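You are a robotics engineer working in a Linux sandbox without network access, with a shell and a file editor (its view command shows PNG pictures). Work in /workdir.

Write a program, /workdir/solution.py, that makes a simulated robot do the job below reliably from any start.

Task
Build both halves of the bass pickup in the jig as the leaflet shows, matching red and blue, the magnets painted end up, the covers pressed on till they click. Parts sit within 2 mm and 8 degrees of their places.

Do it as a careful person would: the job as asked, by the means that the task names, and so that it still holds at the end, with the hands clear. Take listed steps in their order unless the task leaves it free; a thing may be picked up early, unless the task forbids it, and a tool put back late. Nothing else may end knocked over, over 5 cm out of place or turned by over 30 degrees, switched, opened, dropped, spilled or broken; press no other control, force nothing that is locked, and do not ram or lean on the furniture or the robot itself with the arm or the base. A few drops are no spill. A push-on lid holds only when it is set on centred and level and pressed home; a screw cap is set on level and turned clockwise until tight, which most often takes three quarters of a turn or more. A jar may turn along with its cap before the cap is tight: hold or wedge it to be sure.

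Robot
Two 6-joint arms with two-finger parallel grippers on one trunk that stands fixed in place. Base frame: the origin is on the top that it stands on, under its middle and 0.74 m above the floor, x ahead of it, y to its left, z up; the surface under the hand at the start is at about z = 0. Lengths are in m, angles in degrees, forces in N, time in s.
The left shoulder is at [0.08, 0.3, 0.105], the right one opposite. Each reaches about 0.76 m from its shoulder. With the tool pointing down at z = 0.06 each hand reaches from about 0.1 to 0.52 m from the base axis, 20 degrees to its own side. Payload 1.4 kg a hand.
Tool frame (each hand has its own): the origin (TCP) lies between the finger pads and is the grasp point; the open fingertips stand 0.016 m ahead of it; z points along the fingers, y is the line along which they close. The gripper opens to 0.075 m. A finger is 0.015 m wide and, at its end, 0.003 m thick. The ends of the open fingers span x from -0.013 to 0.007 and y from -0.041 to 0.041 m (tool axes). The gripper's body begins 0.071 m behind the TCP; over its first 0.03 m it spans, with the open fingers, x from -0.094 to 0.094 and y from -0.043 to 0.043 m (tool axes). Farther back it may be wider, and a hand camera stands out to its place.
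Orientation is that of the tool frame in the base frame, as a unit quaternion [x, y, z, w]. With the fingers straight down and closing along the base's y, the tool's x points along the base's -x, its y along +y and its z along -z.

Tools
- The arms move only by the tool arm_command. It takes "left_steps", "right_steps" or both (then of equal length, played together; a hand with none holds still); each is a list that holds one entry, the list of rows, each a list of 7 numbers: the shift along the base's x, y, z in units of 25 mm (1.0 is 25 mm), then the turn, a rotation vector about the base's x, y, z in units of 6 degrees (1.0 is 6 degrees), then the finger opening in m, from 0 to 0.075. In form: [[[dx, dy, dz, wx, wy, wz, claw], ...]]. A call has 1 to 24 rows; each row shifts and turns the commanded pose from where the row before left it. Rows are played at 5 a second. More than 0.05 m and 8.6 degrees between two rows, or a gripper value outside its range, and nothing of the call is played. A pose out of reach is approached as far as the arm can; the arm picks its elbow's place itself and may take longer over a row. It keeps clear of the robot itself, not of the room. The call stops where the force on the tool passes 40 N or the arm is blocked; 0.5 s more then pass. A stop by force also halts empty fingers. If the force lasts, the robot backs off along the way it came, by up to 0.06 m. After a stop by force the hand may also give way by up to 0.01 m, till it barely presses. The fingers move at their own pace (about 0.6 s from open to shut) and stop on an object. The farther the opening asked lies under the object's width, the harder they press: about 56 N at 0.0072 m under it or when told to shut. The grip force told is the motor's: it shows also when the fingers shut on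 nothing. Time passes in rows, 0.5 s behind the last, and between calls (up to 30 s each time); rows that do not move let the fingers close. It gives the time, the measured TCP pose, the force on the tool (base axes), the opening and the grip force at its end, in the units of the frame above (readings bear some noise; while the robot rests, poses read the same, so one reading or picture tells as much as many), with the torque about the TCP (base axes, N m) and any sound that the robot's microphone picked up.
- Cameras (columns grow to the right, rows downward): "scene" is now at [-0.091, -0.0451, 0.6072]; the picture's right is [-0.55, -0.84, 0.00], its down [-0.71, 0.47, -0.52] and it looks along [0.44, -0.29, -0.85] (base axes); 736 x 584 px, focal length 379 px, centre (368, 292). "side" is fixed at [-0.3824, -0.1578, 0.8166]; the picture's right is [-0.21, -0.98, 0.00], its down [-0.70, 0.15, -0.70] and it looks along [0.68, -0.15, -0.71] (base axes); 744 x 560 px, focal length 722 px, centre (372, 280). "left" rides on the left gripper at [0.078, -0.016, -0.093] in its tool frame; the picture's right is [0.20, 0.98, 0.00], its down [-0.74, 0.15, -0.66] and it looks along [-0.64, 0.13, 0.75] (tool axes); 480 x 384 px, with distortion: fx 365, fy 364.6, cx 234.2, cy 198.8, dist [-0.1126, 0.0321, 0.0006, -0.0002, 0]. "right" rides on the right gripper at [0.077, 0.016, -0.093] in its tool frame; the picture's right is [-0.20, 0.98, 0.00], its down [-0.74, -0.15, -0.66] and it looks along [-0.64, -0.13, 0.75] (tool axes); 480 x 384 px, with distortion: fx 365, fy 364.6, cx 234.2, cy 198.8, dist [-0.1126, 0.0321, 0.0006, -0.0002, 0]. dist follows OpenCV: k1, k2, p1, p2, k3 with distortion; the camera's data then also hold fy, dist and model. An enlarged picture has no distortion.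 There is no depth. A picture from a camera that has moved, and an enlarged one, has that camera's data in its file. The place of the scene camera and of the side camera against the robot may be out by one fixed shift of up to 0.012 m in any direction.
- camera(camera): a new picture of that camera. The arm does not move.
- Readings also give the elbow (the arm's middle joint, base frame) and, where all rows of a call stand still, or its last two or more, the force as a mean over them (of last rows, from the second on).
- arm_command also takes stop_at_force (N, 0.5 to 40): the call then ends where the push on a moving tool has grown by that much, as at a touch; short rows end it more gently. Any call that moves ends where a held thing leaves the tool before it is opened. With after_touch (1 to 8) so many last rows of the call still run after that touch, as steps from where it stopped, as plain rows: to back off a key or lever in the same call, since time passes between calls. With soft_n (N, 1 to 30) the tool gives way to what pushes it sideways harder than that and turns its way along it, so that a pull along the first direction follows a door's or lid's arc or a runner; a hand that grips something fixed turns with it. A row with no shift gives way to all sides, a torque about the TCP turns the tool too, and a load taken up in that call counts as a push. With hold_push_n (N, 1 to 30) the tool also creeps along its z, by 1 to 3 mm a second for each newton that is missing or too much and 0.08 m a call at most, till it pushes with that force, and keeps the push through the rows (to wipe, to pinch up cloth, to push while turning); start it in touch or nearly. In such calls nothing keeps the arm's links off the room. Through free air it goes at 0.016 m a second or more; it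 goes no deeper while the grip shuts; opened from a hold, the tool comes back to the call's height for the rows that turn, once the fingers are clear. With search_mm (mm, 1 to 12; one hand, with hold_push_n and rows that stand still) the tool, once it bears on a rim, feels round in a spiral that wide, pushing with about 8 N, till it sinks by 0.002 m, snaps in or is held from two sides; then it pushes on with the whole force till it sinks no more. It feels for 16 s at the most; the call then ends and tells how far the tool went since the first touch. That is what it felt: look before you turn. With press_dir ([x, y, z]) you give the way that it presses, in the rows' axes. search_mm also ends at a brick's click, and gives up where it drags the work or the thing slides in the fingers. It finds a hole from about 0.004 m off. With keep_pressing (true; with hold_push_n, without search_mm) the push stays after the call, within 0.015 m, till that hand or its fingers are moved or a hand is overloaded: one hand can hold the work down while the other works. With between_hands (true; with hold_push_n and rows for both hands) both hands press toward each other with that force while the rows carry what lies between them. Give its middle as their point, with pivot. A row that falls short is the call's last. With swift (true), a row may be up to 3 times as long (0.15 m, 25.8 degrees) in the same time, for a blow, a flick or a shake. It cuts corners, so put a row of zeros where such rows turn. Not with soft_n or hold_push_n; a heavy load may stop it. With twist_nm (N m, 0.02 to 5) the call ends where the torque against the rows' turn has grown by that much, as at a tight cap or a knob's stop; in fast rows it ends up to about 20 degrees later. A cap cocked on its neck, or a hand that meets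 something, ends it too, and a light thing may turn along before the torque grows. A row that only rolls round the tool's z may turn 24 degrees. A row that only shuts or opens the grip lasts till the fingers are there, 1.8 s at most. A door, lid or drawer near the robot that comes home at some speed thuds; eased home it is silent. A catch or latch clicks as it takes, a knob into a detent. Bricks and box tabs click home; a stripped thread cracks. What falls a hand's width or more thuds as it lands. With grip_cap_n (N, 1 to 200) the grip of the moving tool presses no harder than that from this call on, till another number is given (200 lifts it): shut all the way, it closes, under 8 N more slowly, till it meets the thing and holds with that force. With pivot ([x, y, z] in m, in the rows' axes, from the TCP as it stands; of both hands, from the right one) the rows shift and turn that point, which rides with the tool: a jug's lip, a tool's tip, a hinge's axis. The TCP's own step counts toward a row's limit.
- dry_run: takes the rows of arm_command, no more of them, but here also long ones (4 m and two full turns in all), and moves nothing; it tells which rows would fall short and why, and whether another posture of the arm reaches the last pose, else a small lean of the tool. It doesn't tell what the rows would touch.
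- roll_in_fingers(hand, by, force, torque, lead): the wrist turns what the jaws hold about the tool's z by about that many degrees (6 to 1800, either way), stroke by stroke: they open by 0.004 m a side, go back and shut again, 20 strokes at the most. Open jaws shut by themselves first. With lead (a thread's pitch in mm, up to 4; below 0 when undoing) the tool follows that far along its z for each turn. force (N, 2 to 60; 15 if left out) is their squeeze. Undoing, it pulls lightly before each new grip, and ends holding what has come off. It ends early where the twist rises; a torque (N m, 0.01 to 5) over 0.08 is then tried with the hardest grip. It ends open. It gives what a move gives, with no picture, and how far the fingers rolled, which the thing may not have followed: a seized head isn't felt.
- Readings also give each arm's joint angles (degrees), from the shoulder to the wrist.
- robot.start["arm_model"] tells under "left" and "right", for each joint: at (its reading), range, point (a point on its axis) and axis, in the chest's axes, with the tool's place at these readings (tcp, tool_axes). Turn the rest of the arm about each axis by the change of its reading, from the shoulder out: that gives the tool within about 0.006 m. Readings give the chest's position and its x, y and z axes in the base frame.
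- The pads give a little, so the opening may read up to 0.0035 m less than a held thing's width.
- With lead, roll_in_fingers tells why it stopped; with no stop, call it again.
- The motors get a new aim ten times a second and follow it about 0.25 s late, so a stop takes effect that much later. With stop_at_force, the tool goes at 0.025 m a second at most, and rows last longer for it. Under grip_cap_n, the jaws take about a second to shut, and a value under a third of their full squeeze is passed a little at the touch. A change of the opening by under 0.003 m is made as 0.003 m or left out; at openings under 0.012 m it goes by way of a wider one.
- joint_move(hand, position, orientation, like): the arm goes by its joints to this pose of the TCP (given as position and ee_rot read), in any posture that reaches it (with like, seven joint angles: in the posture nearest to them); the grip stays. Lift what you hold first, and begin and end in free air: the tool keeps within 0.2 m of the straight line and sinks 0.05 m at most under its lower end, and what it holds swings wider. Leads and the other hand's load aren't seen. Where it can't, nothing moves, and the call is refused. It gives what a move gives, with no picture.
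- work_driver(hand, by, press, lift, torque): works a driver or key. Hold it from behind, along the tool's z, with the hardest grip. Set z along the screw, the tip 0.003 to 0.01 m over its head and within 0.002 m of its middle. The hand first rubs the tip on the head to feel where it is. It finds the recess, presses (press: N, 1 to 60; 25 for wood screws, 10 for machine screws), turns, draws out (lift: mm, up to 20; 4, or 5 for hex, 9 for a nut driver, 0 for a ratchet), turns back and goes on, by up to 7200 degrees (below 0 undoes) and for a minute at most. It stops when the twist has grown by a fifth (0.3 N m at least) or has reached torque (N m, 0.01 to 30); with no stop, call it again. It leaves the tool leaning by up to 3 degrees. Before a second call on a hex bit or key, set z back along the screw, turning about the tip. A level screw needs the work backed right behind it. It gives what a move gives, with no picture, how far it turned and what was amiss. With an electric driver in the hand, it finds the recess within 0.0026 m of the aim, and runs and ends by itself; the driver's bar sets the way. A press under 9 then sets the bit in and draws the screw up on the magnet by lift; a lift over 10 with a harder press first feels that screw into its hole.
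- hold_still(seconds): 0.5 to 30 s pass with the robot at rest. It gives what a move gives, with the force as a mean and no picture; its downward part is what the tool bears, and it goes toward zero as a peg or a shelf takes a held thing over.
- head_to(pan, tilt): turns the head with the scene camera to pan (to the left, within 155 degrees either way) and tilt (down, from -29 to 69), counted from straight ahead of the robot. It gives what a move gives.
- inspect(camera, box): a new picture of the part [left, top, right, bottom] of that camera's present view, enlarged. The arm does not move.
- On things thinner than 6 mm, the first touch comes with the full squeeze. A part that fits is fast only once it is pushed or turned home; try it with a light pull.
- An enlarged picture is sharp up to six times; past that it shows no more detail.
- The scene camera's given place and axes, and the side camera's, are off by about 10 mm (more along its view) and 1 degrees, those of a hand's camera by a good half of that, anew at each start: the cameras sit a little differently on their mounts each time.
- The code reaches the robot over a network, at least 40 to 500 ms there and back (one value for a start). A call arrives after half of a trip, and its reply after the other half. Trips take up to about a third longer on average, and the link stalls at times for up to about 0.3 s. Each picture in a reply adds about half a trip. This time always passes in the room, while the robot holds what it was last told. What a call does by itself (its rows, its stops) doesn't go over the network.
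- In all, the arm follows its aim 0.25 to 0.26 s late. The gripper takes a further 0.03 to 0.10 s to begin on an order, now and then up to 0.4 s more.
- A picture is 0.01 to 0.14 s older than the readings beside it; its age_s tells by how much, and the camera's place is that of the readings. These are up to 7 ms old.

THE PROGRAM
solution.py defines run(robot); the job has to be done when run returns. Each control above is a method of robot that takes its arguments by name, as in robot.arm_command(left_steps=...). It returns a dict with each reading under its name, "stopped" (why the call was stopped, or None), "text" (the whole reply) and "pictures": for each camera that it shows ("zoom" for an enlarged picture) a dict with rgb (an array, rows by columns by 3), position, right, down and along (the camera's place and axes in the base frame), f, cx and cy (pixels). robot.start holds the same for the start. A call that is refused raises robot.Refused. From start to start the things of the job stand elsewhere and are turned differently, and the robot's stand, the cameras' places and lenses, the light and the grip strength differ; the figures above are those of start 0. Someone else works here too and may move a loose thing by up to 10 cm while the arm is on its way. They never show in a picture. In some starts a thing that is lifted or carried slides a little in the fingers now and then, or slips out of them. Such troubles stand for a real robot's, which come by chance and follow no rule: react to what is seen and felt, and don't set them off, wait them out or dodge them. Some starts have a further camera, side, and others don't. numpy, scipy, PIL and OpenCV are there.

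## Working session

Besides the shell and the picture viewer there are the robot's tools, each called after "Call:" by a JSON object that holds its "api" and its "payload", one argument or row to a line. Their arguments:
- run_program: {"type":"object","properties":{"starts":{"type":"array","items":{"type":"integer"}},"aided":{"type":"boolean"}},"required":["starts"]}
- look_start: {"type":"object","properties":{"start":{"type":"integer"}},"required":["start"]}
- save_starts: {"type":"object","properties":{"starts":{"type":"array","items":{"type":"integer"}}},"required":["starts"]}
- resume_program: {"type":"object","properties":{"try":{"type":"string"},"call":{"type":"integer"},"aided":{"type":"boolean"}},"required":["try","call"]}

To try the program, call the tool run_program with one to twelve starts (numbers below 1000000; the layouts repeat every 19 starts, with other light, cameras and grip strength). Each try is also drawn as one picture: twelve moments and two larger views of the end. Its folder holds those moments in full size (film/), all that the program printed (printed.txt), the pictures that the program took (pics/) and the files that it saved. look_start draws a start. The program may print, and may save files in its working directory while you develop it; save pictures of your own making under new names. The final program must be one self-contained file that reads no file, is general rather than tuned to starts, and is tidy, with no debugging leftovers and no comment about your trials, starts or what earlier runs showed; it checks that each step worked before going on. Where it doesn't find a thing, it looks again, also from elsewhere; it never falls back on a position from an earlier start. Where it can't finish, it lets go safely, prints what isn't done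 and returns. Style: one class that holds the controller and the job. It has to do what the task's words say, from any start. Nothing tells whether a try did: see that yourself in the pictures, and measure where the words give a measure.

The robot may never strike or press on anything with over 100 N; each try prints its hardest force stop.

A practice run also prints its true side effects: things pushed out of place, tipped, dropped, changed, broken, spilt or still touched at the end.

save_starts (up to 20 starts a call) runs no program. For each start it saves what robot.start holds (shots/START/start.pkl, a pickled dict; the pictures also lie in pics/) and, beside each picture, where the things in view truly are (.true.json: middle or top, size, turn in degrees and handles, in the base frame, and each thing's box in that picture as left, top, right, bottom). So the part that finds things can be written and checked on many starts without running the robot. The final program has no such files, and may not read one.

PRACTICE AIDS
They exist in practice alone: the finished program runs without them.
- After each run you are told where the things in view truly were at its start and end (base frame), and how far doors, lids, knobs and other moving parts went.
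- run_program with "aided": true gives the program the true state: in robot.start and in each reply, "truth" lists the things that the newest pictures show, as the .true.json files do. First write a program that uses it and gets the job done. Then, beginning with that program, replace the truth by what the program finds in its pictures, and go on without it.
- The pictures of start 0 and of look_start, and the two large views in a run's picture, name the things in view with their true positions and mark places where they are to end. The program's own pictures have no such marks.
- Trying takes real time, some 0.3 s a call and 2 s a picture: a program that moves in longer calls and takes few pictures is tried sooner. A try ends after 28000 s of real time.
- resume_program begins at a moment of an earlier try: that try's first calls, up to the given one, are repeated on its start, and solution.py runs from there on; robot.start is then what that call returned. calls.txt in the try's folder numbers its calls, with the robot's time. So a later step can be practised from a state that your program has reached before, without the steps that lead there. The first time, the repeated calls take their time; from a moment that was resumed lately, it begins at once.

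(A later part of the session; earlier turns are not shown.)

```bash
cd /workdir; cat src/d_arm.py src/e_spot.py src/f_grasp.py
```

```text
# ---------------------------------------------------------------- the arm's mechanics

JOINTS = [0, 1, 3, 4, 5, 6]                                         # the readings list one fixed joint too
FINE_JOINTS = [1, 3, 4, 5]
DEAD_BAND = np.array([0.62, 1.4, 1.2, 1.0, 1.05, 1.0]) * DEG        # how far a joint trails its command
GEAR_GIVE = np.array([0.0, 0.05, 0.03, 0.18, 0.2, 0.08])            # link against motor, per lead of the command
STIFFNESS = np.array([80, 80, 80, 10, 10, 10]) * 1000.0             # N mm a radian
BASE_PLAY = 0.2 * DEG
DOWN = pose(ry=np.pi)                                               # fingers down, the hand camera toward -x
READY = np.radians([0, 10, 105, 65, 90, 0])
PARKED = np.radians([0, -35, 85, 70, 90, 0])


def make_arm(start, name):
    """An arm's model and state.

    Its angles are the true ones: the motors' less their play, plus the offset. The shift takes
    its own readings into the frame in which the things are noted.
    """
    model, chest = start["arm_model"][name], np.round(start["chest position"], 3)
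    axes = np.array(model["axis"])[JOINTS]
    angles = np.radians(model["at"])[JOINTS]
    tool = pose(*(model["tcp"] + chest) * 1000, *Rotation.from_matrix(np.transpose(model["tool_axes"])).as_rotvec())
    lens = make_view(start["pictures"][name])
    return SimpleNamespace(
        name=name, axes=axes / norm(axes, axis=1, keepdims=True), tool=tool, zero=angles,
        points=(np.array(model["point"])[JOINTS] + chest) * 1000, limits=np.radians(model["range"])[JOINTS],
        lens=lens, mount=inv(tool) @ lens.pose, mount_share=0.5,
        motors=angles, angles=angles, command=angles, offset=np.zeros(6), shift=np.zeros(3), sightings=None,
        lag={1: DEAD_BAND.copy(), -1: -DEAD_BAND}, opening=75.0, gap=75.0, load=None, hold=None)


def links(arm, angles):
    """How each link has moved from the model's posture."""
    frames, frame = [], np.eye(4)
    for axis, point, angle in zip(arm.axes, arm.points, angles - arm.zero):
        turn = pose(0, 0, 0, *axis * angle)
        turn[:3, 3] = point - turn[:3, :3] @ point
        frame = frame @ turn
        frames.append(frame)
    return np.array(frames)


def tool_pose(arm, angles):
    return links(arm, angles)[-1] @ arm.tool


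def jacobian(arm, frames, point):
    """The shift of a point on the hand, and the hand's turn, for each joint."""
    axes = np.einsum("nij,nj->ni", frames[:, :3, :3], arm.axes)
    pivots = np.einsum("nij,nj->ni", frames[:, :3, :3], arm.points) + frames[:, :3, 3]
    return np.vstack([np.cross(axes, point - pivots).T, axes.T])


def solve(arm, goal, angles, margin=5 * DEG):
    """The joint angles near the given ones that put the tool at the goal, or None."""
    low, high = arm.limits.T + arm.offset + [[margin], [-margin]]
    low[2] = 20 * DEG + margin      # the elbow stays bent
    for _ in range(25):
        frames = links(arm, angles)
        tool = frames[-1] @ arm.tool
        miss = np.r_[goal[:3, 3] - tool[:3, 3], coordinates(goal @ inv(tool))[3:]] * LEVER
        if norm(miss) < 0.01:
            return angles
        slope = jacobian(arm, frames, tool[:3, 3]) * LEVER[:, None]
        step = np.linalg.solve(slope.T @ slope + np.eye(6), slope.T @ miss)
        angles, before = np.clip(angles + step * min(1, 0.6 / np.abs(step).max()), low, high), angles
        if np.abs(angles - before).max() < 0.02 * np.abs(step).max():
            break
    return None


def motor_angles(arm, reply):
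    """The joint readings, sharpened with the finer reading of the tool's pose."""
    angles = np.radians(reply[arm.name + "_joint angles"])[JOINTS]
    frames = links(arm, angles)
    tool = frames[-1] @ arm.tool
    read = pose(*np.array(reply[arm.name + "_position"]) * 1000 + arm.shift,
                *Rotation.from_quat(reply[arm.name + "_ee_rot"]).as_rotvec())
    miss = np.r_[read[:3, 3] - tool[:3, 3], coordinates(read @ inv(tool))[3:]]
    weight = np.repeat([1 / 0.1, 1 / 8e-4], 3)
    slope = np.vstack([jacobian(arm, frames, tool[:3, 3]) * weight[:, None], np.eye(6) / 6e-4])
    return angles + np.linalg.lstsq(slope, np.r_[miss * weight, np.zeros(6)], rcond=None)[0]


def fit_arm(arm, jig):
    """Finds the joint offsets and the shift with which all the arm's sightings show the jig in this pose."""
    spread = np.r_[np.radians([2, 0.7, 0.7, 2, 2, 2]), 30, 30, 3]

    def misses(values):
        into_jig = inv(jig) @ pose(*values[6:] - arm.shift)
        seen = [coordinates(into_jig @ tool_pose(arm, angles + values[:6]) @ arm.mount @ sighted)
                for angles, sighted in arm.sightings]
        return np.r_[values / spread, np.ravel(seen * LEVER / 0.75)]

    offset, shift = np.split(least_squares(misses, np.r_[arm.offset, arm.shift], x_scale=spread).x, [6])
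    arm.points, arm.tool = arm.points + shift - arm.shift, pose(*shift - arm.shift) @ arm.tool
    arm.angles, arm.offset, arm.shift = arm.angles + offset - arm.offset, offset, shift


def gear_play(lead):
    """How far the links trail the motors while the commands lead these by so much."""
    play = GEAR_GIVE * np.clip(lead, -2 * DEAD_BAND, 2 * DEAD_BAND)
    play[0] = BASE_PLAY * np.tanh(lead[0] / (0.15 * DEG))
    return play


def posture_for(arm, goal):
    """The elbow-up joint angles that put the tool at the goal, or None."""
    outward = goal[:2, 3] - arm.points[0, :2]
    if norm(outward) > 700:
        return None
    bearing = np.arctan2(outward[1], outward[0])
    roll = wrap(heading(goal @ DOWN) - bearing)
    return solve(arm, goal, np.r_[bearing / arm.axes[0, 2], np.radians([25, 95, 60, 90]), roll / arm.axes[5, 2]])


def postures_round(angles):
    """Postures that the commands may pass through while they lead the joints to these angles."""
    return [angles + DEAD_BAND * (swing, lift, 1, 1, 0, 0) for swing, lift in product((1, -1), repeat=2)]


def is_parked(arm):
    return np.abs(arm.angles - PARKED).max() < 8 * DEG


def straight_path(arm, angles, goal):
    """Postures that take the tool to the goal on a straight line, or None."""
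    origin = tool_pose(arm, angles)
    way, path = coordinates(inv(origin) @ goal), [angles]
    for share in np.linspace(0, 1, int(norm(way * LEVER) / 12) + 2)[1:]:
        path.append(solve(arm, origin @ pose(*way * share), path[-1], margin=3 * DEG))
        if path[-1] is None:
            return None
    return path[1:]


def rising_path(arm, angles, height):
    """Postures that lift the tool by that height, or None. Once over the parts, a leaning tool also draws back."""
    tool, path = tool_pose(arm, angles), [angles]
    for step in np.linspace(0, height, 5)[1:]:
        path.append(solve(arm, pose(*-0.5 * max(0, step - 15) * tool[:2, 2], step) @ tool, path[-1], margin=3 * DEG))
        if path[-1] is None:
            return None
    return path


def level_path(arm, angles, goal):
    """Postures that turn all joints evenly to the goal's while the tool's height changes evenly."""
    first, last = tool_pose(arm, angles)[2, 3], tool_pose(arm, goal)[2, 3]
    path = []
    for share in np.linspace(0, 1, int(np.abs(goal - angles).max() / (3 * DEG)) + 2)[1:]:
        between = angles + share * (goal - angles)
        tool = tool_pose(arm, between)
        level = solve(arm, raised(tool, first + share * (last - first) - tool[2, 3]), between, margin=3 * DEG)
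        path.append((between, level))
    even, levelled = zip(*path)
    return list(even if max(first, last) > 180 or any(level is None for level in levelled) else levelled)


def arm_balls(arm, angles):
    """Balls along the upper arm, the forearm and the wrist."""
    shoulder, elbow, wrist, knuckle = (apply(frame, point) for frame, point
                                       in zip(links(arm, angles)[1:5], arm.points[1:5]))
    centres = np.vstack([np.linspace(shoulder, elbow, 5)[3:], np.linspace(elbow, wrist, 6)[1:], knuckle])
    return np.c_[centres, np.full(len(centres), 38)]


def carried(balls, frame):
    return np.c_[apply(frame, balls[:, :3]), balls[:, 3]]


def balls_at(arm, angles, gap):
    """Balls that fill the arm and its hand in that posture."""
    return np.vstack([arm_balls(arm, angles), carried(hand_balls(gap, arm.mount[:3, 3]), tool_pose(arm, angles))])


def clearance(balls, obstacles):
    """The least gap between these balls and these convex bodies."""
    return min((outside(body, balls[:, :3]) - balls[:, 3]).min() for body in obstacles)


def column(foot, head, radius):
    """The planes of a round column between two points."""
    ring = [(radius * np.cos(angle), radius * np.sin(angle), 0) for angle in np.arange(12) * np.pi / 6]
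    return planes(np.vstack([np.add(ring, foot), np.add(ring, head)]))


def trunk_bodies(origin, arms):
    """The head's post and the arms' pedestals."""
    post = (((0, 0, 0), (0, 0, 40), 60), ((0, 0, 40), (-10, 0, 95), 48), ((-20, 0, 90), (-160, 0, 600), 26))
    return ([column(origin + foot, origin + head, radius) for foot, head, radius in post]
            + [column((*arm.points[0, :2], 0), (*arm.points[0, :2], 165), 56) for arm in arms])


def grown(body, margin):
    return body - [0, 0, 0, margin]


# ---------------------------------------------------------------- spotting things by their colour

CELL = 2.0
MAP_HEIGHT = 12.0
SORTS = (("holder", None, "brown"), ("cover", None, "cream"), ("coil", "red", "red"), ("coil", "blue", "blue"),
         ("plate", None, "brass"), ("magnet", "red", "red"), ("magnet", "blue", "blue"))
FLOORS = {"jig": JIG_TOP, "holder": 12.0, "plate": PLATE_FLOOR, "coil": 14.0, "cover": 12.0}


def colour_map(view):
    """The view as a map from above, its cells sorted by how their colour differs from the table's wood."""
    eye = view.pose[:3, 3]
    border = on_plane(view, np.mgrid[0:1:5j, 0:1:5j].reshape(2, -1).T * view.size, MAP_HEIGHT)[:, :2]
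    low = np.max([border.min(axis=0), eye[:2] - 2 * eye[2], (-500, -1100)], axis=0)
    high = np.min([border.max(axis=0), eye[:2] + 2 * eye[2], (900, 1100)], axis=0)
    x, y = np.meshgrid(*(np.arange(a, b, CELL) for a, b in zip(low, high)))
    points = np.dstack([x, y, np.full_like(x, MAP_HEIGHT)])
    pixels = project(view, apply(inv(view.pose), points))
    seen = in_picture(view, pixels, 0)
    red, green, blue = np.moveaxis(np.log(sample(view.rgb, pixels) + 6), 2, 0)
    greener, bluer = green - red, blue - green
    woody = seen & (greener > -0.55) & (greener < -0.15) & (bluer > -0.9) & (bluer < -0.3) & (red > 4.2)
    usual = [np.median(channel[woody]) if woody.sum() > 0.05 * seen.sum() else value
             for channel, value in ((greener, -0.34), (bluer, -0.55), (green, 4.6))]
    greener, bluer, lighter = greener - usual[0], bluer - usual[1], green - usual[2]
    woody = 1.0 * (seen & (np.abs(greener) < 0.12) & (np.abs(bluer) < 0.2))
    greener, bluer, lighter = (channel - cv2.blur(channel * woody, (90, 90)) / (cv2.blur(woody, (90, 90)) + 0.02)
                               for channel in (greener, bluer, lighter))
    masks = {"red": (greener < -0.25) & (bluer > 0.1) & (red > 3.8),
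             "blue": (bluer > 0.7) & (greener + bluer > 1.15) & (blue > 3.7),
             "brass": (2 * greener - bluer > 0.16) & (greener > -0.2) & (np.hypot(greener, bluer) > 0.15),
             "cream": (greener > 0.17) & (bluer > 0.1) & (lighter > 0.25),
             "brown": (np.abs(greener) < 0.25) & (bluer > 0.06) & (bluer < 0.5) & (lighter < 0),
             "wood": (np.abs(greener) < 0.12) & (np.abs(bluer) < 0.2)}
    return SimpleNamespace(points=points, eye=eye, masks={name: np.float32(mask & seen) for name, mask in masks.items()})


def patches(chart, shade, half_length, half_width, height):
    """Pose on the table and clearness of each patch of this shade and size."""
    reach = int((np.hypot(half_length, half_width) + 14) / CELL)
    y, x = np.mgrid[-reach:reach + 1, -reach:reach + 1] * CELL
    turns, scores = np.arange(0, np.pi, np.pi / 18 if half_length > half_width else np.pi), []
    for turn in turns:
        beyond = np.maximum(np.abs(x * np.cos(turn) + y * np.sin(turn)) - half_length,
                            np.abs(y * np.cos(turn) - x * np.sin(turn)) - half_width)
        inside, around = beyond < 0, (beyond > 2) & (beyond < 9)
        scores.append(cv2.filter2D(chart.masks[shade], -1, inside / inside.sum() - 1.5 * around / around.sum()))
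    best = cv2.blur(np.max(scores, axis=0), (3, 3)) * (cv2.blur(chart.masks["wood"], (70, 70)) > 0.1)
    result = []
    while best.max() > 0.3 and len(result) < 40:
        row, column = np.unravel_index(best.argmax(), best.shape)
        turn = turns[np.argmax([score[row, column] for score in scores])]
        result.append((pose(*at_height(chart.eye, chart.points[row, column], height)[:2], rz=turn), best.max()))
        cv2.circle(best, (int(column), int(row)), int((half_length + 6) / CELL), 0, -1)
    return result


def spot_jig(view, parts):
    """The pose of the jig with these parts on it, found from the red and the blue label, or None."""
    chart, fits = colour_map(view), []
    reds, blues = (patches(chart, colour, 32, 9, JIG_TOP) for colour in NESTS)
    for red, blue in ((red[:2, 3], blue[:2, 3]) for red, _ in reds for blue, _ in blues):
        if 80 < norm(blue - red) < 112:
            guess = pose(*(red + blue) / 2, rz=np.arctan2(*(blue - red)[::-1])) @ pose(y=31)
            fits.append(fit_around(view, jig_edges, guess, [20, 20, 12, 1.2, 1.2, 6], (6, 4, 2, 1, 1),
                                   [body_of(part, guess) for part in parts]))
    best = max(fits, key=lambda fit: fit.count, default=None)
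    return best.pose if best and best.share > 0.6 else None


def spot_leaflet(view):
    """The pose of the leaflet's foot, found among the straight borders of the table's wood, or None."""
    chart, fits = colour_map(view), []
    wood = cv2.medianBlur(np.uint8(255 * chart.masks["wood"]), 9)
    border = cv2.morphologyEx(wood, cv2.MORPH_GRADIENT, np.ones((3, 3)))
    lines = cv2.HoughLinesP(border, 1, DEG, 70, minLineLength=200 / CELL, maxLineGap=40 / CELL)
    for line in () if lines is None else lines.reshape(-1, 2, 2):
        ends = at_height(chart.eye, chart.points[line[:, 1], line[:, 0]], 0)
        frame = pose(*ends.mean(axis=0), rz=np.arctan2(*(ends[1] - ends[0])[1::-1]))
        frame = frame @ pose(rz=np.pi * (apply(inv(frame), chart.eye)[1] > 0))
        slack = norm(ends[1] - ends[0]) / 2 - LEAFLET[1, 0]
        fits += [fit_edges(view, leaflet_edges, frame @ pose(shift), [50, 50, 5, 1, 1, 8], (30, 20, 10, 5, 3))
                 for shift in (-slack, 0, slack)]
    best = max(fits, key=lambda fit: fit.count, default=None)
    return best.pose if best and best.share > 0.45 else None


def fit_thing(view, thing, spread, doubt, blockers, rounds=2):
    """Fits a thing that lies within the doubt of its pose. spread: across, up (mm), lean and turn (degrees).

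    Rims have parallel edges that a fit can mix up, so it is begun anew beside, before and behind its result.
    """
    across, up, tip, turn = spread
    spread, model = [across, across, up, tip, tip, 0.05 if thing.kind == "magnet" else turn], edges_of(thing)
    reaches = [doubt] + [reach for reach in (3, 2, 1.2, 0.7, 0.4, 0.3) if reach < doubt]
    best = fit_around(view, model, thing.pose, spread, reaches, blockers)
    sight = best.pose[:3, 3] - view.pose[:3, 3]
    shifts = [(0, 0), (-1.5, 0), (1.5, 0), (-3, 0), (3, 0), (0, -1.8), (0, 1.8)]
    for _ in range(rounds if best.share > 0.3 else 0):
        guesses = [pose(*sight * scale) @ best.pose @ pose(*shift) for shift in shifts for scale in (0, -0.025, 0.025)]
        rival = max((fit_edges(view, model, guess, spread, (1.0, 0.6, 0.3), blockers, thing.pose) for guess in guesses),
                    key=lambda fit: fit.count)
        if rival.count < 1.02 * best.count:
            break
        best = rival
    return best


def hole_is_empty(view, mouth, blockers):
    """Whether a coil's hole shows dark where a magnet's painted top would be seen; None if that is hidden."""
    eye = view.pose[:3, 3]
    spot = at_height(eye, apply(mouth, (0, 0, 2.5)), mouth[2, 3])
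    points = np.vstack([spot + box(0.8, 0.8, 0, 0)[::2], apply(mouth, box(2, 9, 0, 0)[::2])])
    pixels = project(view, apply(inv(view.pose), points))
    colours, seen = np.log(sample(view.rgb, pixels[None])[0] + 6), in_picture(view, pixels) & ~hidden(points, blockers, eye)
    if seen[:4].all() and seen[4:].any():
        return bool(norm(colours[:4].mean(axis=0) - colours[4:][seen[4:]], axis=1).min() > 1.3)
    return None


def rests_on(point, support):
    return (np.abs(apply(inv(support.pose), point)[:2]) < np.subtract(SIZES[support.kind][:2], 3)).all()


def stood(eye, point, height, supports, kind):
    """Where the point truly lies that is seen there and is that high over the underside of a thing of this kind."""
    floors = [0.0]
    for support in supports:
        floor = support.pose[2, 3] + FLOORS.get(support.kind, 0) - 6 * ((kind, support.kind) == ("magnet", "holder"))
        if support.kind in FLOORS and rests_on(at_height(eye, point, floor + height), support):
            floors.append(floor)
    return at_height(eye, point, max(floors) + height)


def tumbles(thing, eye, supports):
    """The other ways in which a thing that is seen there may lie, each with the spread for its fit."""
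    if thing.kind in PAINT_MIDDLES:
        paint = apply(thing.pose, PAINT_MIDDLES[thing.kind])
        for kind, middle in PAINT_MIDDLES.items():
            place = stood(eye, paint, middle[2], supports, kind)
            for turn in np.radians(range(0, 1 if kind == "magnet" else 360, 30)):
                yield make_thing(kind, thing.colour, pose(*place, rz=turn) @ inv(pose(*middle))), (4, 2, 1, 20)
    elif thing.kind != "holder":
        top = SIZES[thing.kind][2]
        for rise, tip in product((4, 12), [(0, 0), (0, 0.25), (0, -0.25), *product((0.4, -0.4), (0, 0.2, -0.2))]):
            place = at_height(eye, apply(thing.pose, (0, 0, top)), thing.pose[2, 3] + top + rise)
            frame = pose(*place, rz=heading(thing.pose)) @ pose(0, 0, 0, *tip) @ pose(z=-top)
            yield make_thing(thing.kind, thing.colour, frame), (8, 8, 12, 10)


def fit_loose(view, thing, doubt, blockers, supports, tumbled=True):
    """Fits a loose thing as it is noted and, if that fits poorly, as it may have tumbled. The fit tells the kind."""
    fit, kind = fit_thing(view, thing, (2 * doubt, 2, 1.5, 8), doubt, blockers), thing.kind
    if tumbled and fit.share < 0.75 and fit.in_sight > 0.4:
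        rivals = [(fit_thing(view, rival, spread, 3, blockers, rounds=0), rival, spread)
                  for rival, spread in tumbles(make_thing(kind, thing.colour, fit.pose), view.pose[:3, 3], supports)]
        for rough, rival, spread in sorted(rivals, key=lambda entry: entry[0].share)[-1:]:
            rival.pose = rough.pose
            fine = fit_thing(view, rival, spread, 1, blockers)
            if fine.share > max(0.65, fit.share + 0.12):
                fit, kind = fine, rival.kind
    fit.kind, fit.pose = kind, fit.pose if lean(fit.pose) > 4 * DEG and "magnet" not in kind else levelled(fit.pose)
    return fit


def spot_things(view, blockers, known, fixed, mishaps):
    """The loose things in a view.

    They may rest on known things or on the fixed ones, and near the place of a mishap they may have tumbled.
    """
    chart, things = colour_map(view), []
    for kind, colour, shade in SORTS:
        height, small = SIZES[kind][2], kind == "magnet"
        for guess, score in patches(chart, shade, *SIZES[kind]):
            supports = [other for other in (*things, *known, *fixed) if small or other.kind == "jig"]
            top = stood(chart.eye, apply(guess, (0, 0, height)), height, supports, kind)[None]
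            taken = [body_of(other) for other in things if not small or other.colour == colour]
            taken += [body_of(other) for other in fixed
                      if (other.colour == colour if colour else kind in (other.kind, "holder"))]
            if hidden(top, blockers, chart.eye)[0] or hidden(at_height(chart.eye, top, 0), taken, chart.eye, 2)[0]:
                continue
            guess[:3, 3] = top[0] - (0, 0, height)
            tumbled = any(norm(place[:2] - top[0, :2]) < 170 for place in mishaps)
            fit = fit_loose(view, make_thing(kind, colour, guess), 2.5 if small else 4, blockers, supports, tumbled)
            if fit.share > max(0.55, 1.15 - score) and fit.in_sight > 0.4:
                if fit.kind == kind and abs(fit.pose[2, 3] - guess[2, 3]) < 4 and lean(fit.pose) < DEG:
                    fit.pose[2, 3] = guess[2, 3]
                things.append(make_thing(fit.kind, colour, fit.pose, fit.share + score))
    return things


# ---------------------------------------------------------------- ways to take a part

TILTS = (0, 10, -10, 18, -20, 27, -30, 35, 41, 46, 50)
TIP_HEIGHTS = {"plate": 2.5, "coil": 7.0, "magnet": 11.0, "cover": 4.0,
               "fallen magnet": 0.5}                                         # of the fingertips over the underside
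ENTRY_DEPTHS = {"plate": BRACKET_HEIGHT, "coil": 5.0, "magnet": 14.0, "cover": 9.0}
SEATED = {"plate": 1.5, "coil": 1.8, "magnet": 7.5, "cover": 5.5}            # how high over its seat it may be let go
SIDE_STEPS = ((0, 0), (0, 0), (0.9, 0), (-0.9, 0), (0, 0.7), (0, -0.7))      # where each try at a seat aims
GRIP = 30.0
CARRY_HEIGHT = 52.0
RELAY_COST = 60.0


def make_grasps(tips, tilt, width, use, cost):
    """A grasp with a wide and with a narrow opening. The hand leans about the fingertips toward its camera's side."""
    hold = inv(tips @ pose(ry=-tilt * DEG) @ pose(1, 0, FINGERTIP) @ DOWN)
    return [SimpleNamespace(hold=hold, width=width, opening=min(width + play, 75), use=use, cost=cost + (22 - play) / 2)
            for play in (22, 12)]


def grasps(thing):
    """The ways to take a thing: its pose in the tool frame, its width between the pads, the opening, use and cost.

    A grasp serves to insert the thing, to stand it up, or only to move it to a better place.
    """
    half_length, half_width, _ = SIZES[thing.kind]
    if thing.kind == "magnet":
        for turn, tilt in product(range(0, 360, 15), TILTS):
            yield from make_grasps(pose(z=TIP_HEIGHTS["magnet"], rz=turn * DEG), tilt, 2 * half_width,
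                                   "insert" if -10 <= tilt <= 18 else "move", 0.6 * abs(tilt))
        return
    fallen, lowest = thing.kind == "fallen magnet", corners_of(thing)[:, 2].min()
    for turn, tilt in product((0, 90, 180, 270), TILTS + (-41,) * fallen):
        lengthwise = turn % 180 == 90
        for shift in (0,) if fallen else (0, -7) if lengthwise else (0, -6, 6, -19, 19):
            tips = pose(2.5 * (fallen and not lengthwise), rz=turn * DEG) @ pose(
                shift, 0, TIP_HEIGHTS[thing.kind] + 6 * np.sin(abs(tilt) * DEG))
            use, cost = "move", 0.6 * abs(tilt) + abs(shift) + 15 * lengthwise + RELAY_COST * fallen
            if fallen and (turn, tilt) in ((0, -41), (180, 41)):
                use, cost = "stand up", 0
            elif -10 <= tilt <= 18 and abs(shift) < 8 and not lengthwise and not fallen:
                use = "insert"
            for grasp in make_grasps(tips, tilt, 2 * (half_length if lengthwise else half_width), use, cost):
                hand = apply(thing.pose @ inv(grasp.hold), np.vstack([*finger_bodies(grasp.opening), GRIPPER_BODY]))
                if lean(thing.pose) < DEG or hand[:, 2].min() > lowest - 2:
                    yield grasp


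def eased(hold):
    """The slight lean that a load is given when it is set down, where the hand would else lean onto the table."""
    hand = inv(hold) @ DOWN
    axis, limit = np.cross(hand[:3, 2], (0, 0, 1)), (47 if hand[2, 0] > 0 else 44) * DEG
    return pose(0, 0, 0, *axis / max(norm(axis), 0.1) * max(0, lean(hand) - limit))


def seat_pose(seat, jig):
    """Where a part belongs, given the jig's pose."""
    return jig @ (seat.offset if seat.base is None else seat.base.pose @ seat.offset)


def turned_like(kind, frame, other):
    """Of the poses that are the same for this kind of part, the one that is turned most like the other."""
    turn = heading(inv(frame) @ other) * (kind != "fallen magnet")
    return frame @ pose(rz=turn if kind == "magnet" else turn - wrap(turn, np.pi))
```

```bash
cd /workdir; cat src/m_motion.py src/n_look.py
```

```text
# ---------------------------------------------------------------- the controller and the job

class Setback(Exception):
    """A step went wrong in a way that calls for a fresh look."""


class Failure(Exception):
    """A step can't be done."""


class PickupBuilder:
    """Finds the parts, and guides each one into its place by the hand's camera."""

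    def __init__(self, robot):
        self.robot = robot
        self.arms = [make_arm(robot.start, name) for name in ("left", "right")]
        self.trunk = trunk_bodies(np.zeros(3), self.arms)
        self.jig = self.leaflet = self.builder = None
        self.loose, self.built = [], []     # things on the table; parts in the jig, in its frame
        self.tabletop = []                  # places where things have been seen to stand
        self.mirages = []                   # places where a thing was sought in vain
        self.mishaps = []                   # places where a step went wrong
        self.shunned = []                   # grasps that failed
        self.outdated, self.clicks = False, 0
        self.corrections = {"scene": np.eye(4), "side": np.eye(4)}

    # ------------------------------------------------------------ moving

    def take_reading(self, reply):
        self.clicks += bool(re.search("heard:.*(snap|click)", reply["text"]))
        for arm in self.arms:
            arm.motors = motor_angles(arm, reply)
            arm.angles = arm.motors - gear_play(arm.command - arm.motors) + arm.offset
            arm.gap = reply[arm.name + "_finger_gap"] * 1000
            arm.force = np.array(reply.get(arm.name + "_mean force", reply[arm.name + "_contact_force"]))

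    def tool(self, arm):
        return tool_pose(arm, arm.angles)

    def rows(self, arm, commands, split=True):
        """The rows that lead through these joint commands, each with the command that it reaches."""
        result, before, waiting = [], arm.command, list(commands)
        while waiting:
            origin, goal = tool_pose(arm, before), tool_pose(arm, waiting[0])
            shift, turn = goal[:3, 3] - origin[:3, 3], coordinates(goal @ inv(origin))[3:]
            if split and (norm(shift) > 49 or norm(turn) > 8.4 * DEG):
                waiting.insert(0, (before + waiting[0]) / 2)
            else:
                before = waiting.pop(0)
                result.append((np.r_[shift / 25, turn / (6 * DEG), arm.opening / 1000].tolist(), before))
        return result

    def play(self, arm, commands, **options):
        """Plays joint commands and returns the robot's last reply."""
        rows = self.rows(arm, commands)
        for part in np.array_split(np.arange(len(rows)), -(-len(rows) // 24)):
            reply = self.robot.arm_command(**{arm.name + "_steps": [[rows[i][0] for i in part]]}, **options)
            arm.command = rows[part[-1]][1]
            self.take_reading(reply)
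            if reply["stopped"]:
                raise Setback(f"the {arm.name} arm stopped: {reply['stopped']}")
            if "out of reach" in reply["text"]:
                raise Setback(f"the {arm.name} arm could not follow")
            if arm.load is not None and arm.gap < 3:
                raise Setback(f"the {arm.load.kind} slipped out")
        return reply

    def move(self, arm, path, speed=0.8, free=True):
        """Follows a path of postures, leading each joint by as much as friction holds it back."""
        if path is None:
            raise Setback("the way is out of the arm's reach")
        path = np.array([arm.angles, *path])
        frames = [tool_pose(arm, angles) for angles in path]
        steps = [coordinates(inv(a) @ b) for a, b in zip(frames, frames[1:])]
        marks = np.cumsum([0] + [max(norm(step[:3]) / 45, norm(step[3:]) / (7.5 * DEG), 1e-6) for step in steps])
        stations, stride = [marks[-1]], 0.025
        while stations[0] > stride:
            stations.insert(0, stations[0] - stride)
            stride = min(2.2 * stride, speed, max(0.6 * stations[0], 0.15))
        held, way, commands = path[0].copy(), np.zeros(6), []
        for station in stations:
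            angles = np.array([np.interp(station, marks, joint) for joint in path.T])
            moving = np.abs(angles - held) > 0.02 * DEG
            way[moving], held[moving] = np.sign(angles - held)[moving], angles[moving]
            lag = np.where(way > 0, arm.lag[1], arm.lag[-1]) * np.abs(way)
            commands.append(np.where(way != 0, held - arm.offset + lag, arm.command))
        reply = self.play(arm, commands + [commands[-1], commands[-1] - lag / 2])
        trailed = commands[-1] + arm.offset - arm.angles
        if free:
            if (np.abs(trailed) > 4 * DEAD_BAND.clip(DEG)).any():
                raise Setback(f"the {arm.name} arm fell short of its goal")
            for sign, lags in arm.lag.items():
                stuck = sign * (arm.angles - path[0]) < 0.04 * DEG
                change = sign * np.clip(sign * trailed, 0.3 * DEAD_BAND, 1.8 * DEAD_BAND) - lags
                lags += np.where(stuck, 0.9 * change + sign * 0.05 * DEG, 0.35 * change) * (way == sign)
        return reply

    def straight(self, arm, goal, speed=0.45, free=True):
        return self.move(arm, straight_path(arm, arm.angles, goal), speed, free)

    def set_fingers(self, arm, opening, **options):
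        arm.opening = float(opening)
        return self.play(arm, [arm.command] * 2, **options)

    def regain(self, arm):
        """Makes the commanded pose known again by sending the arm to where it stands."""
        self.take_reading(self.robot.hold_still(seconds=1.0))
        here, arm.command = tool_pose(arm, arm.motors), arm.motors
        with suppress(self.robot.Refused):
            self.take_reading(self.robot.joint_move(
                hand=arm.name, position=((here[:3, 3] - arm.shift) / 1000).tolist(),
                orientation=Rotation.from_matrix(here[:3, :3]).as_quat().tolist(),
                like=np.insert(arm.motors / DEG, 2, 0).tolist()))

    def nudge(self, arm, frame, goal, tolerance, **options):
        """Takes a frame that rides on the hand toward the goal by the shoulder and the wrist, which step finest.

        A joint stays still if its share of the way is within its tolerance. Returns whether any moved.
        """
        scale = np.array([1, 1, 1, 30])
        slope = jacobian(arm, links(arm, arm.angles), frame[:3, 3])[np.ix_([0, 1, 2, 5], FINE_JOINTS)] * scale[:, None]
        miss = np.r_[goal[:3, 3] - frame[:3, 3], coordinates(goal @ inv(frame))[5]] * scale
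        turns = np.linalg.solve(slope, miss)
        turns[np.abs(turns) * norm(slope, axis=0) < tolerance] = 0
        if turns.any():
            self.move(arm, [arm.angles + np.eye(6)[:, FINE_JOINTS] @ turns], **options)
        return turns.any()

    def trim(self, arm, hold, goal, tolerance):
        """Nudges till the readings put the frame that is held so at the goal. Returns whether that took any."""
        count = 0
        while count < 5 and self.nudge(arm, self.tool(arm) @ hold, goal, tolerance):
            count += 1
        return count > 0

    def settle(self, arm, goal, tolerance=0.8):
        """Brings the tool to the goal on a straight line, and then closer than friction would leave it."""
        self.straight(arm, goal, 0.4)
        self.trim(arm, np.eye(4), goal, tolerance)

    def touch_down(self, arm, steps=4):
        """Lowers the tool in small steps until it bears lightly on something."""
        origin = self.tool(arm)
        for _ in range(steps):
            before = self.tool(arm)
            self.nudge(arm, before, raised(origin, before[2, 3] - origin[2, 3] - 4), (0, 0.5, 9, 9), speed=0.08, free=False)
            if before[2, 3] - self.tool(arm)[2, 3] < 2:
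                break

    def rise(self, arm, height):
        """Lifts the tool; at the end of the arm's reach by the shoulder alone."""
        self.move(arm, rising_path(arm, arm.angles, height) or [arm.angles - np.eye(6)[1] * height / 600], 0.5)

    # ------------------------------------------------------------ looking

    def overview(self, camera):
        """A fixed camera's whole view, pieced together from enlarged pictures."""
        plain = self.robot.camera(camera=camera)["pictures"][camera]
        zoom, size = int(np.ceil(1100 / plain["f"])), np.array(plain["rgb"].shape[1::-1])
        whole = {key: plain[key] for key in ("position", "right", "down", "along")}
        whole.update({key: zoom * plain[key] for key in ("f", "cx", "cy")}, rgb=cv2.resize(plain["rgb"], zoom * size))
        for tile in np.ndindex(zoom, zoom):
            left, top, right, bottom = np.r_[tile * size // zoom, np.add(tile, 1) * size // zoom].tolist()
            piece = self.robot.inspect(camera=camera, box=[left, top, right, bottom])["pictures"]["zoom"]
            gain, scale = plain["rgb"][top:bottom, left:right].mean() / piece["rgb"].mean(), whole["f"] / piece["f"]
            shift = [whole[key] - 0.5 - scale * (piece[key] - 0.5) for key in ("cx", "cy")]
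            cv2.warpAffine(cv2.convertScaleAbs(piece["rgb"], alpha=gain), np.c_[scale * np.eye(2), shift],
                           zoom * size, whole["rgb"], borderMode=cv2.BORDER_TRANSPARENT)
        return make_view(whole)

    def look(self, arm, point=None, span=None):
        """The hand camera's view; given a point, enlarged to that span round it."""
        camera, lens = self.tool(arm) @ arm.mount, arm.lens
        if point is None:
            picture = self.robot.camera(camera=arm.name)["pictures"][arm.name]
        else:
            seen = apply(inv(camera), point)
            half = lens.size / 2 * min(1, span * lens.focal[0] / max(seen[2], 1) / lens.size[0])
            middle = np.clip(project(lens, seen), half, lens.size - half)
            area = np.r_[middle - half, middle + half].round().astype(int).tolist()
            picture = self.robot.inspect(camera=arm.name, box=area)["pictures"]["zoom"]
        view = make_view(picture)
        view.pose = camera
        return view

    def look_at(self, arm, thing, margin):
        return self.look(arm, corners_of(thing).mean(axis=0), 2.5 * (max(SIZES[thing.kind][0], 9) + margin))

    def fingers(self, arm):
        squeeze = 2.0 if arm.opening == 0 else 0.0
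        return [planes(apply(self.tool(arm), corners)) for corners in finger_bodies(arm.gap + squeeze)]

    def fixed_views(self):
        """Views from the head and the side, each set right by where it shows the jig."""
        pan, tilt = self.robot.start["head pan, tilt"]
        for arm in self.arms:
            self.park(arm)
        for camera, turn in (("scene", 0), ("side", 0), ("scene", -50), ("scene", 50)):
            if camera not in self.robot.start["pictures"]:
                continue
            self.robot.head_to(pan=float(pan + turn), tilt=68.0 if turn else float(tilt))
            view = self.overview(camera)
            seen = spot_jig(view, self.built)
            if seen is not None:
                self.jig = levelled(seen, 0) if self.jig is None else self.jig
                self.corrections[camera] = inv(view.pose) @ self.jig @ inv(seen) @ view.pose
            view.pose = view.pose @ self.corrections[camera]
            if self.jig is not None:
                self.leaflet = spot_leaflet(view) if self.leaflet is None else self.leaflet
                yield view, []

    def hand_views(self):
        """Views from both hands as they sweep over the table round the jig."""
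        for arm in self.arms:
            for radius, way in ((170, 1), (340, -1)):
                for bearing in np.radians(np.arange(-140, 141, 28)) * way:
                    tool = pose(*arm.points[0, :2], 130, rz=bearing) @ pose(radius, ry=-radius / 4000) @ DOWN
                    if norm(tool[:2, 3] - self.jig[:2, 3]) < 480:
                        self.engage(arm)
                        arm.opening = 75.0
                        if self.travel(arm, tool):
                            yield self.look(arm), self.fingers(arm)

    def fixed_things(self):
        """The jig, its labels and the parts in it."""
        labels = [make_thing("label", colour, pose(x, LABEL_ROW, JIG_TOP)) for colour, (x, _) in NESTS.items()]
        return [make_thing(thing.kind, thing.colour, self.jig @ thing.pose)
                for thing in (make_thing("jig", None, np.eye(4)), *labels, *self.built)]

    def note(self, view, blockers):
        """Adds the loose things in a view to those that are known, and corrects those that it shows from near."""
        if self.leaflet is not None:
            blockers = blockers + [grown(planes(apply(self.leaflet, LEAFLET)), 16)]
        unmatched = list(self.loose)
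        for thing in spot_things(view, blockers + self.trunk, self.loose, self.fixed_things(), self.mishaps):
            place = thing.pose[:3, 3]
            gaps = [norm(other.pose[:3, 3] - place) if sort_of(other) == sort_of(thing) else np.inf for other in unmatched]
            if min(gaps, default=np.inf) > 20:
                thing.trust -= 0.5 * sum(norm(mirage - place) < 20 for mirage in self.mirages)
                self.loose.append(thing)
                self.tabletop.append(place[:2])
                continue
            known = unmatched.pop(np.argmin(gaps))
            if norm(place - view.pose[:3, 3]) < 270:
                known.kind, known.pose = thing.kind, turned_like(thing.kind, thing.pose, known.pose)

    def forget(self, thing):
        self.loose = [other for other in self.loose if other is not thing]

    def give_up_on(self, thing, reason):
        self.forget(thing)
        self.mirages.append(thing.pose[:3, 3])
        raise Setback(f"the {thing.kind} {reason}")

    def search(self, wanted):
        """Looks round, from one place after another, until a wanted thing shows clearly."""
        for views in (self.fixed_views, self.hand_views):
            for view, blockers in views():
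                self.note(view, blockers)
                self.outdated = False
                if any(wanted(thing) and thing.trust > 1 for thing in self.loose):
                    return
            if self.jig is None:
                raise Setback("the jig is nowhere to be seen")
        if not any(map(wanted, self.loose)):
            raise Failure("the part is nowhere to be seen")

    def find_mount(self, arm):
        """Measures where the camera sits on the hand from how it sees the fingers."""
        view = self.look(arm)
        fit = max((fit_around(view, lambda eye: finger_edges(eye, arm.gap), pose(*view.pose[:3, 2] * depth) @ self.tool(arm),
                              [6, 6, 6, 0.4, 0.4, 0.4], (5, 3, 2, 1, 1)) for depth in (0, -9, 9, -18, 18)),
                  key=lambda fit: fit.count)
        if fit.share > arm.mount_share:
            arm.mount, arm.mount_share = inv(fit.pose) @ view.pose, fit.share

    def sight_jig(self, arm):
        """Finds the jig in the hand's view, and corrects the arm's model by it."""
        view, blockers = self.look(arm), self.fingers(arm) + [body_of(part, self.jig) for part in self.built]
        steps = (0,) if arm.sightings else (0, -30, 30)
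        fit = max((fit_around(view, jig_edges, self.jig @ pose(x, y), [20, 20, 10, 4, 4, 6], (10, 6, 4, 3, 2, 1, 1), blockers)
                   for x in steps for y in steps), key=lambda fit: fit.count)
        if fit.share > 0.7:
            arm.sightings.append((arm.angles - arm.offset, inv(view.pose) @ fit.pose))
            fit_arm(arm, self.jig)

    def calibrate(self, arm):
        """Shows the jig to the hand's camera from two sides."""
        outward, ready = self.jig[:2, 3] - arm.points[0, :2], tool_pose(arm, READY)[:3, 3] - arm.shift
        short, arm.sightings, arm.opening = max(0, norm(outward) - 350), [], 75.0
        for turn in (-40, 40, -20, 20, 0):
            tool = (pose(*self.jig[:2, 3], 115, rz=np.arctan2(outward[1], outward[0]))
                    @ pose(-short, ry=-short / 1200) @ pose(rz=turn * DEG / (1 + short / 60)) @ DOWN)
            if len(arm.sightings) < 2 and self.travel(arm, tool):
                if arm.mount_share < 0.8:
                    self.find_mount(arm)
                self.sight_jig(arm)
        if arm is self.builder:         # the robot's own frame lies where the readings place it
            self.trunk = trunk_bodies((tool_pose(arm, READY + arm.offset)[:3, 3] - ready) * (1, 1, 0), self.arms)

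    def relocate(self, arm, thing, doubt):
        """Measures a loose thing that lies within the doubt of where it is noted."""
        view = self.look_at(arm, thing, 10 + 2 * doubt)
        fit = fit_loose(view, thing, doubt, self.fingers(arm), self.loose + self.fixed_things())
        if fit.share < 0.55:
            self.give_up_on(thing, "is not where it was")
        thing.kind, thing.pose = fit.kind, turned_like(fit.kind, fit.pose, thing.pose)

    def measure_hold(self, arm, view=None):
        """Measures how the load sits in the fingers, in which it may have slid. Returns whether it was made out."""
        load, fits = arm.load, []
        load.pose = self.tool(arm) @ arm.hold
        doubts, view = (1, 5) if view else (3, 6), view or self.look_at(arm, load, 8)
        for doubt, tip in zip(doubts, (1.5, 6)):
            if not fits or fits[0].share < 0.6:
                fits.append(fit_thing(view, load, (doubt, doubt, tip, 1), doubt, self.fingers(arm)))
        fit = fits[-1] if fits[-1].count > 1.15 * fits[0].count else fits[0]
        if fit.share < 0.35:
            return False
        if "magnet" in load.kind:       # too small for its size to tell its distance
            sight = fit.pose[:3, 3] - view.pose[:3, 3]
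            fit.pose[:3, 3] += sight * (norm(load.pose[:3, 3] - view.pose[:3, 3]) / norm(sight) - 1)
        load.pose, arm.hold = fit.pose, inv(self.tool(arm)) @ fit.pose
        return True

    def measure_jig(self, arm, view, jig, newcomer, thorough=False):
        """The jig's pose in a close view, part of which the newcomer may hide."""
        blockers = self.fingers(arm) + [body_of(newcomer)] + [grown(body_of(part, jig), 0.5) for part in self.built]
        fit = (fit_around if thorough else fit_edges)(view, jig_edges, jig, [4, 4, 2, 0.6, 0.6, 1], (3, 2, 1, 0.5), blockers)
        if fit.share < 0.55:
            if thorough:
                raise Setback("the jig is not to be made out")
            return self.measure_jig(arm, view, jig, newcomer, True)
        return fit.pose

    def measure_seated(self, view, jig, part, blockers):
        """Fits a part that sits in the jig with some play, and notes its pose if it is clear."""
        blockers = blockers + bracket_bodies(jig) + [body_of(other, jig) for other in self.built if other is not part]
        fit = (fit_edges if part.kind == "plate" else fit_around)(
            view, edges_of(part), jig @ part.pose, [0.7, 0.7, 0.1, 0.2, 0.2, 1], (1.2, 0.7, 0.4), blockers)
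        if fit.share > 0.7 and fit.count > 25:
            part.pose = levelled(inv(jig) @ fit.pose, part.pose[2, 3])
        return fit
```

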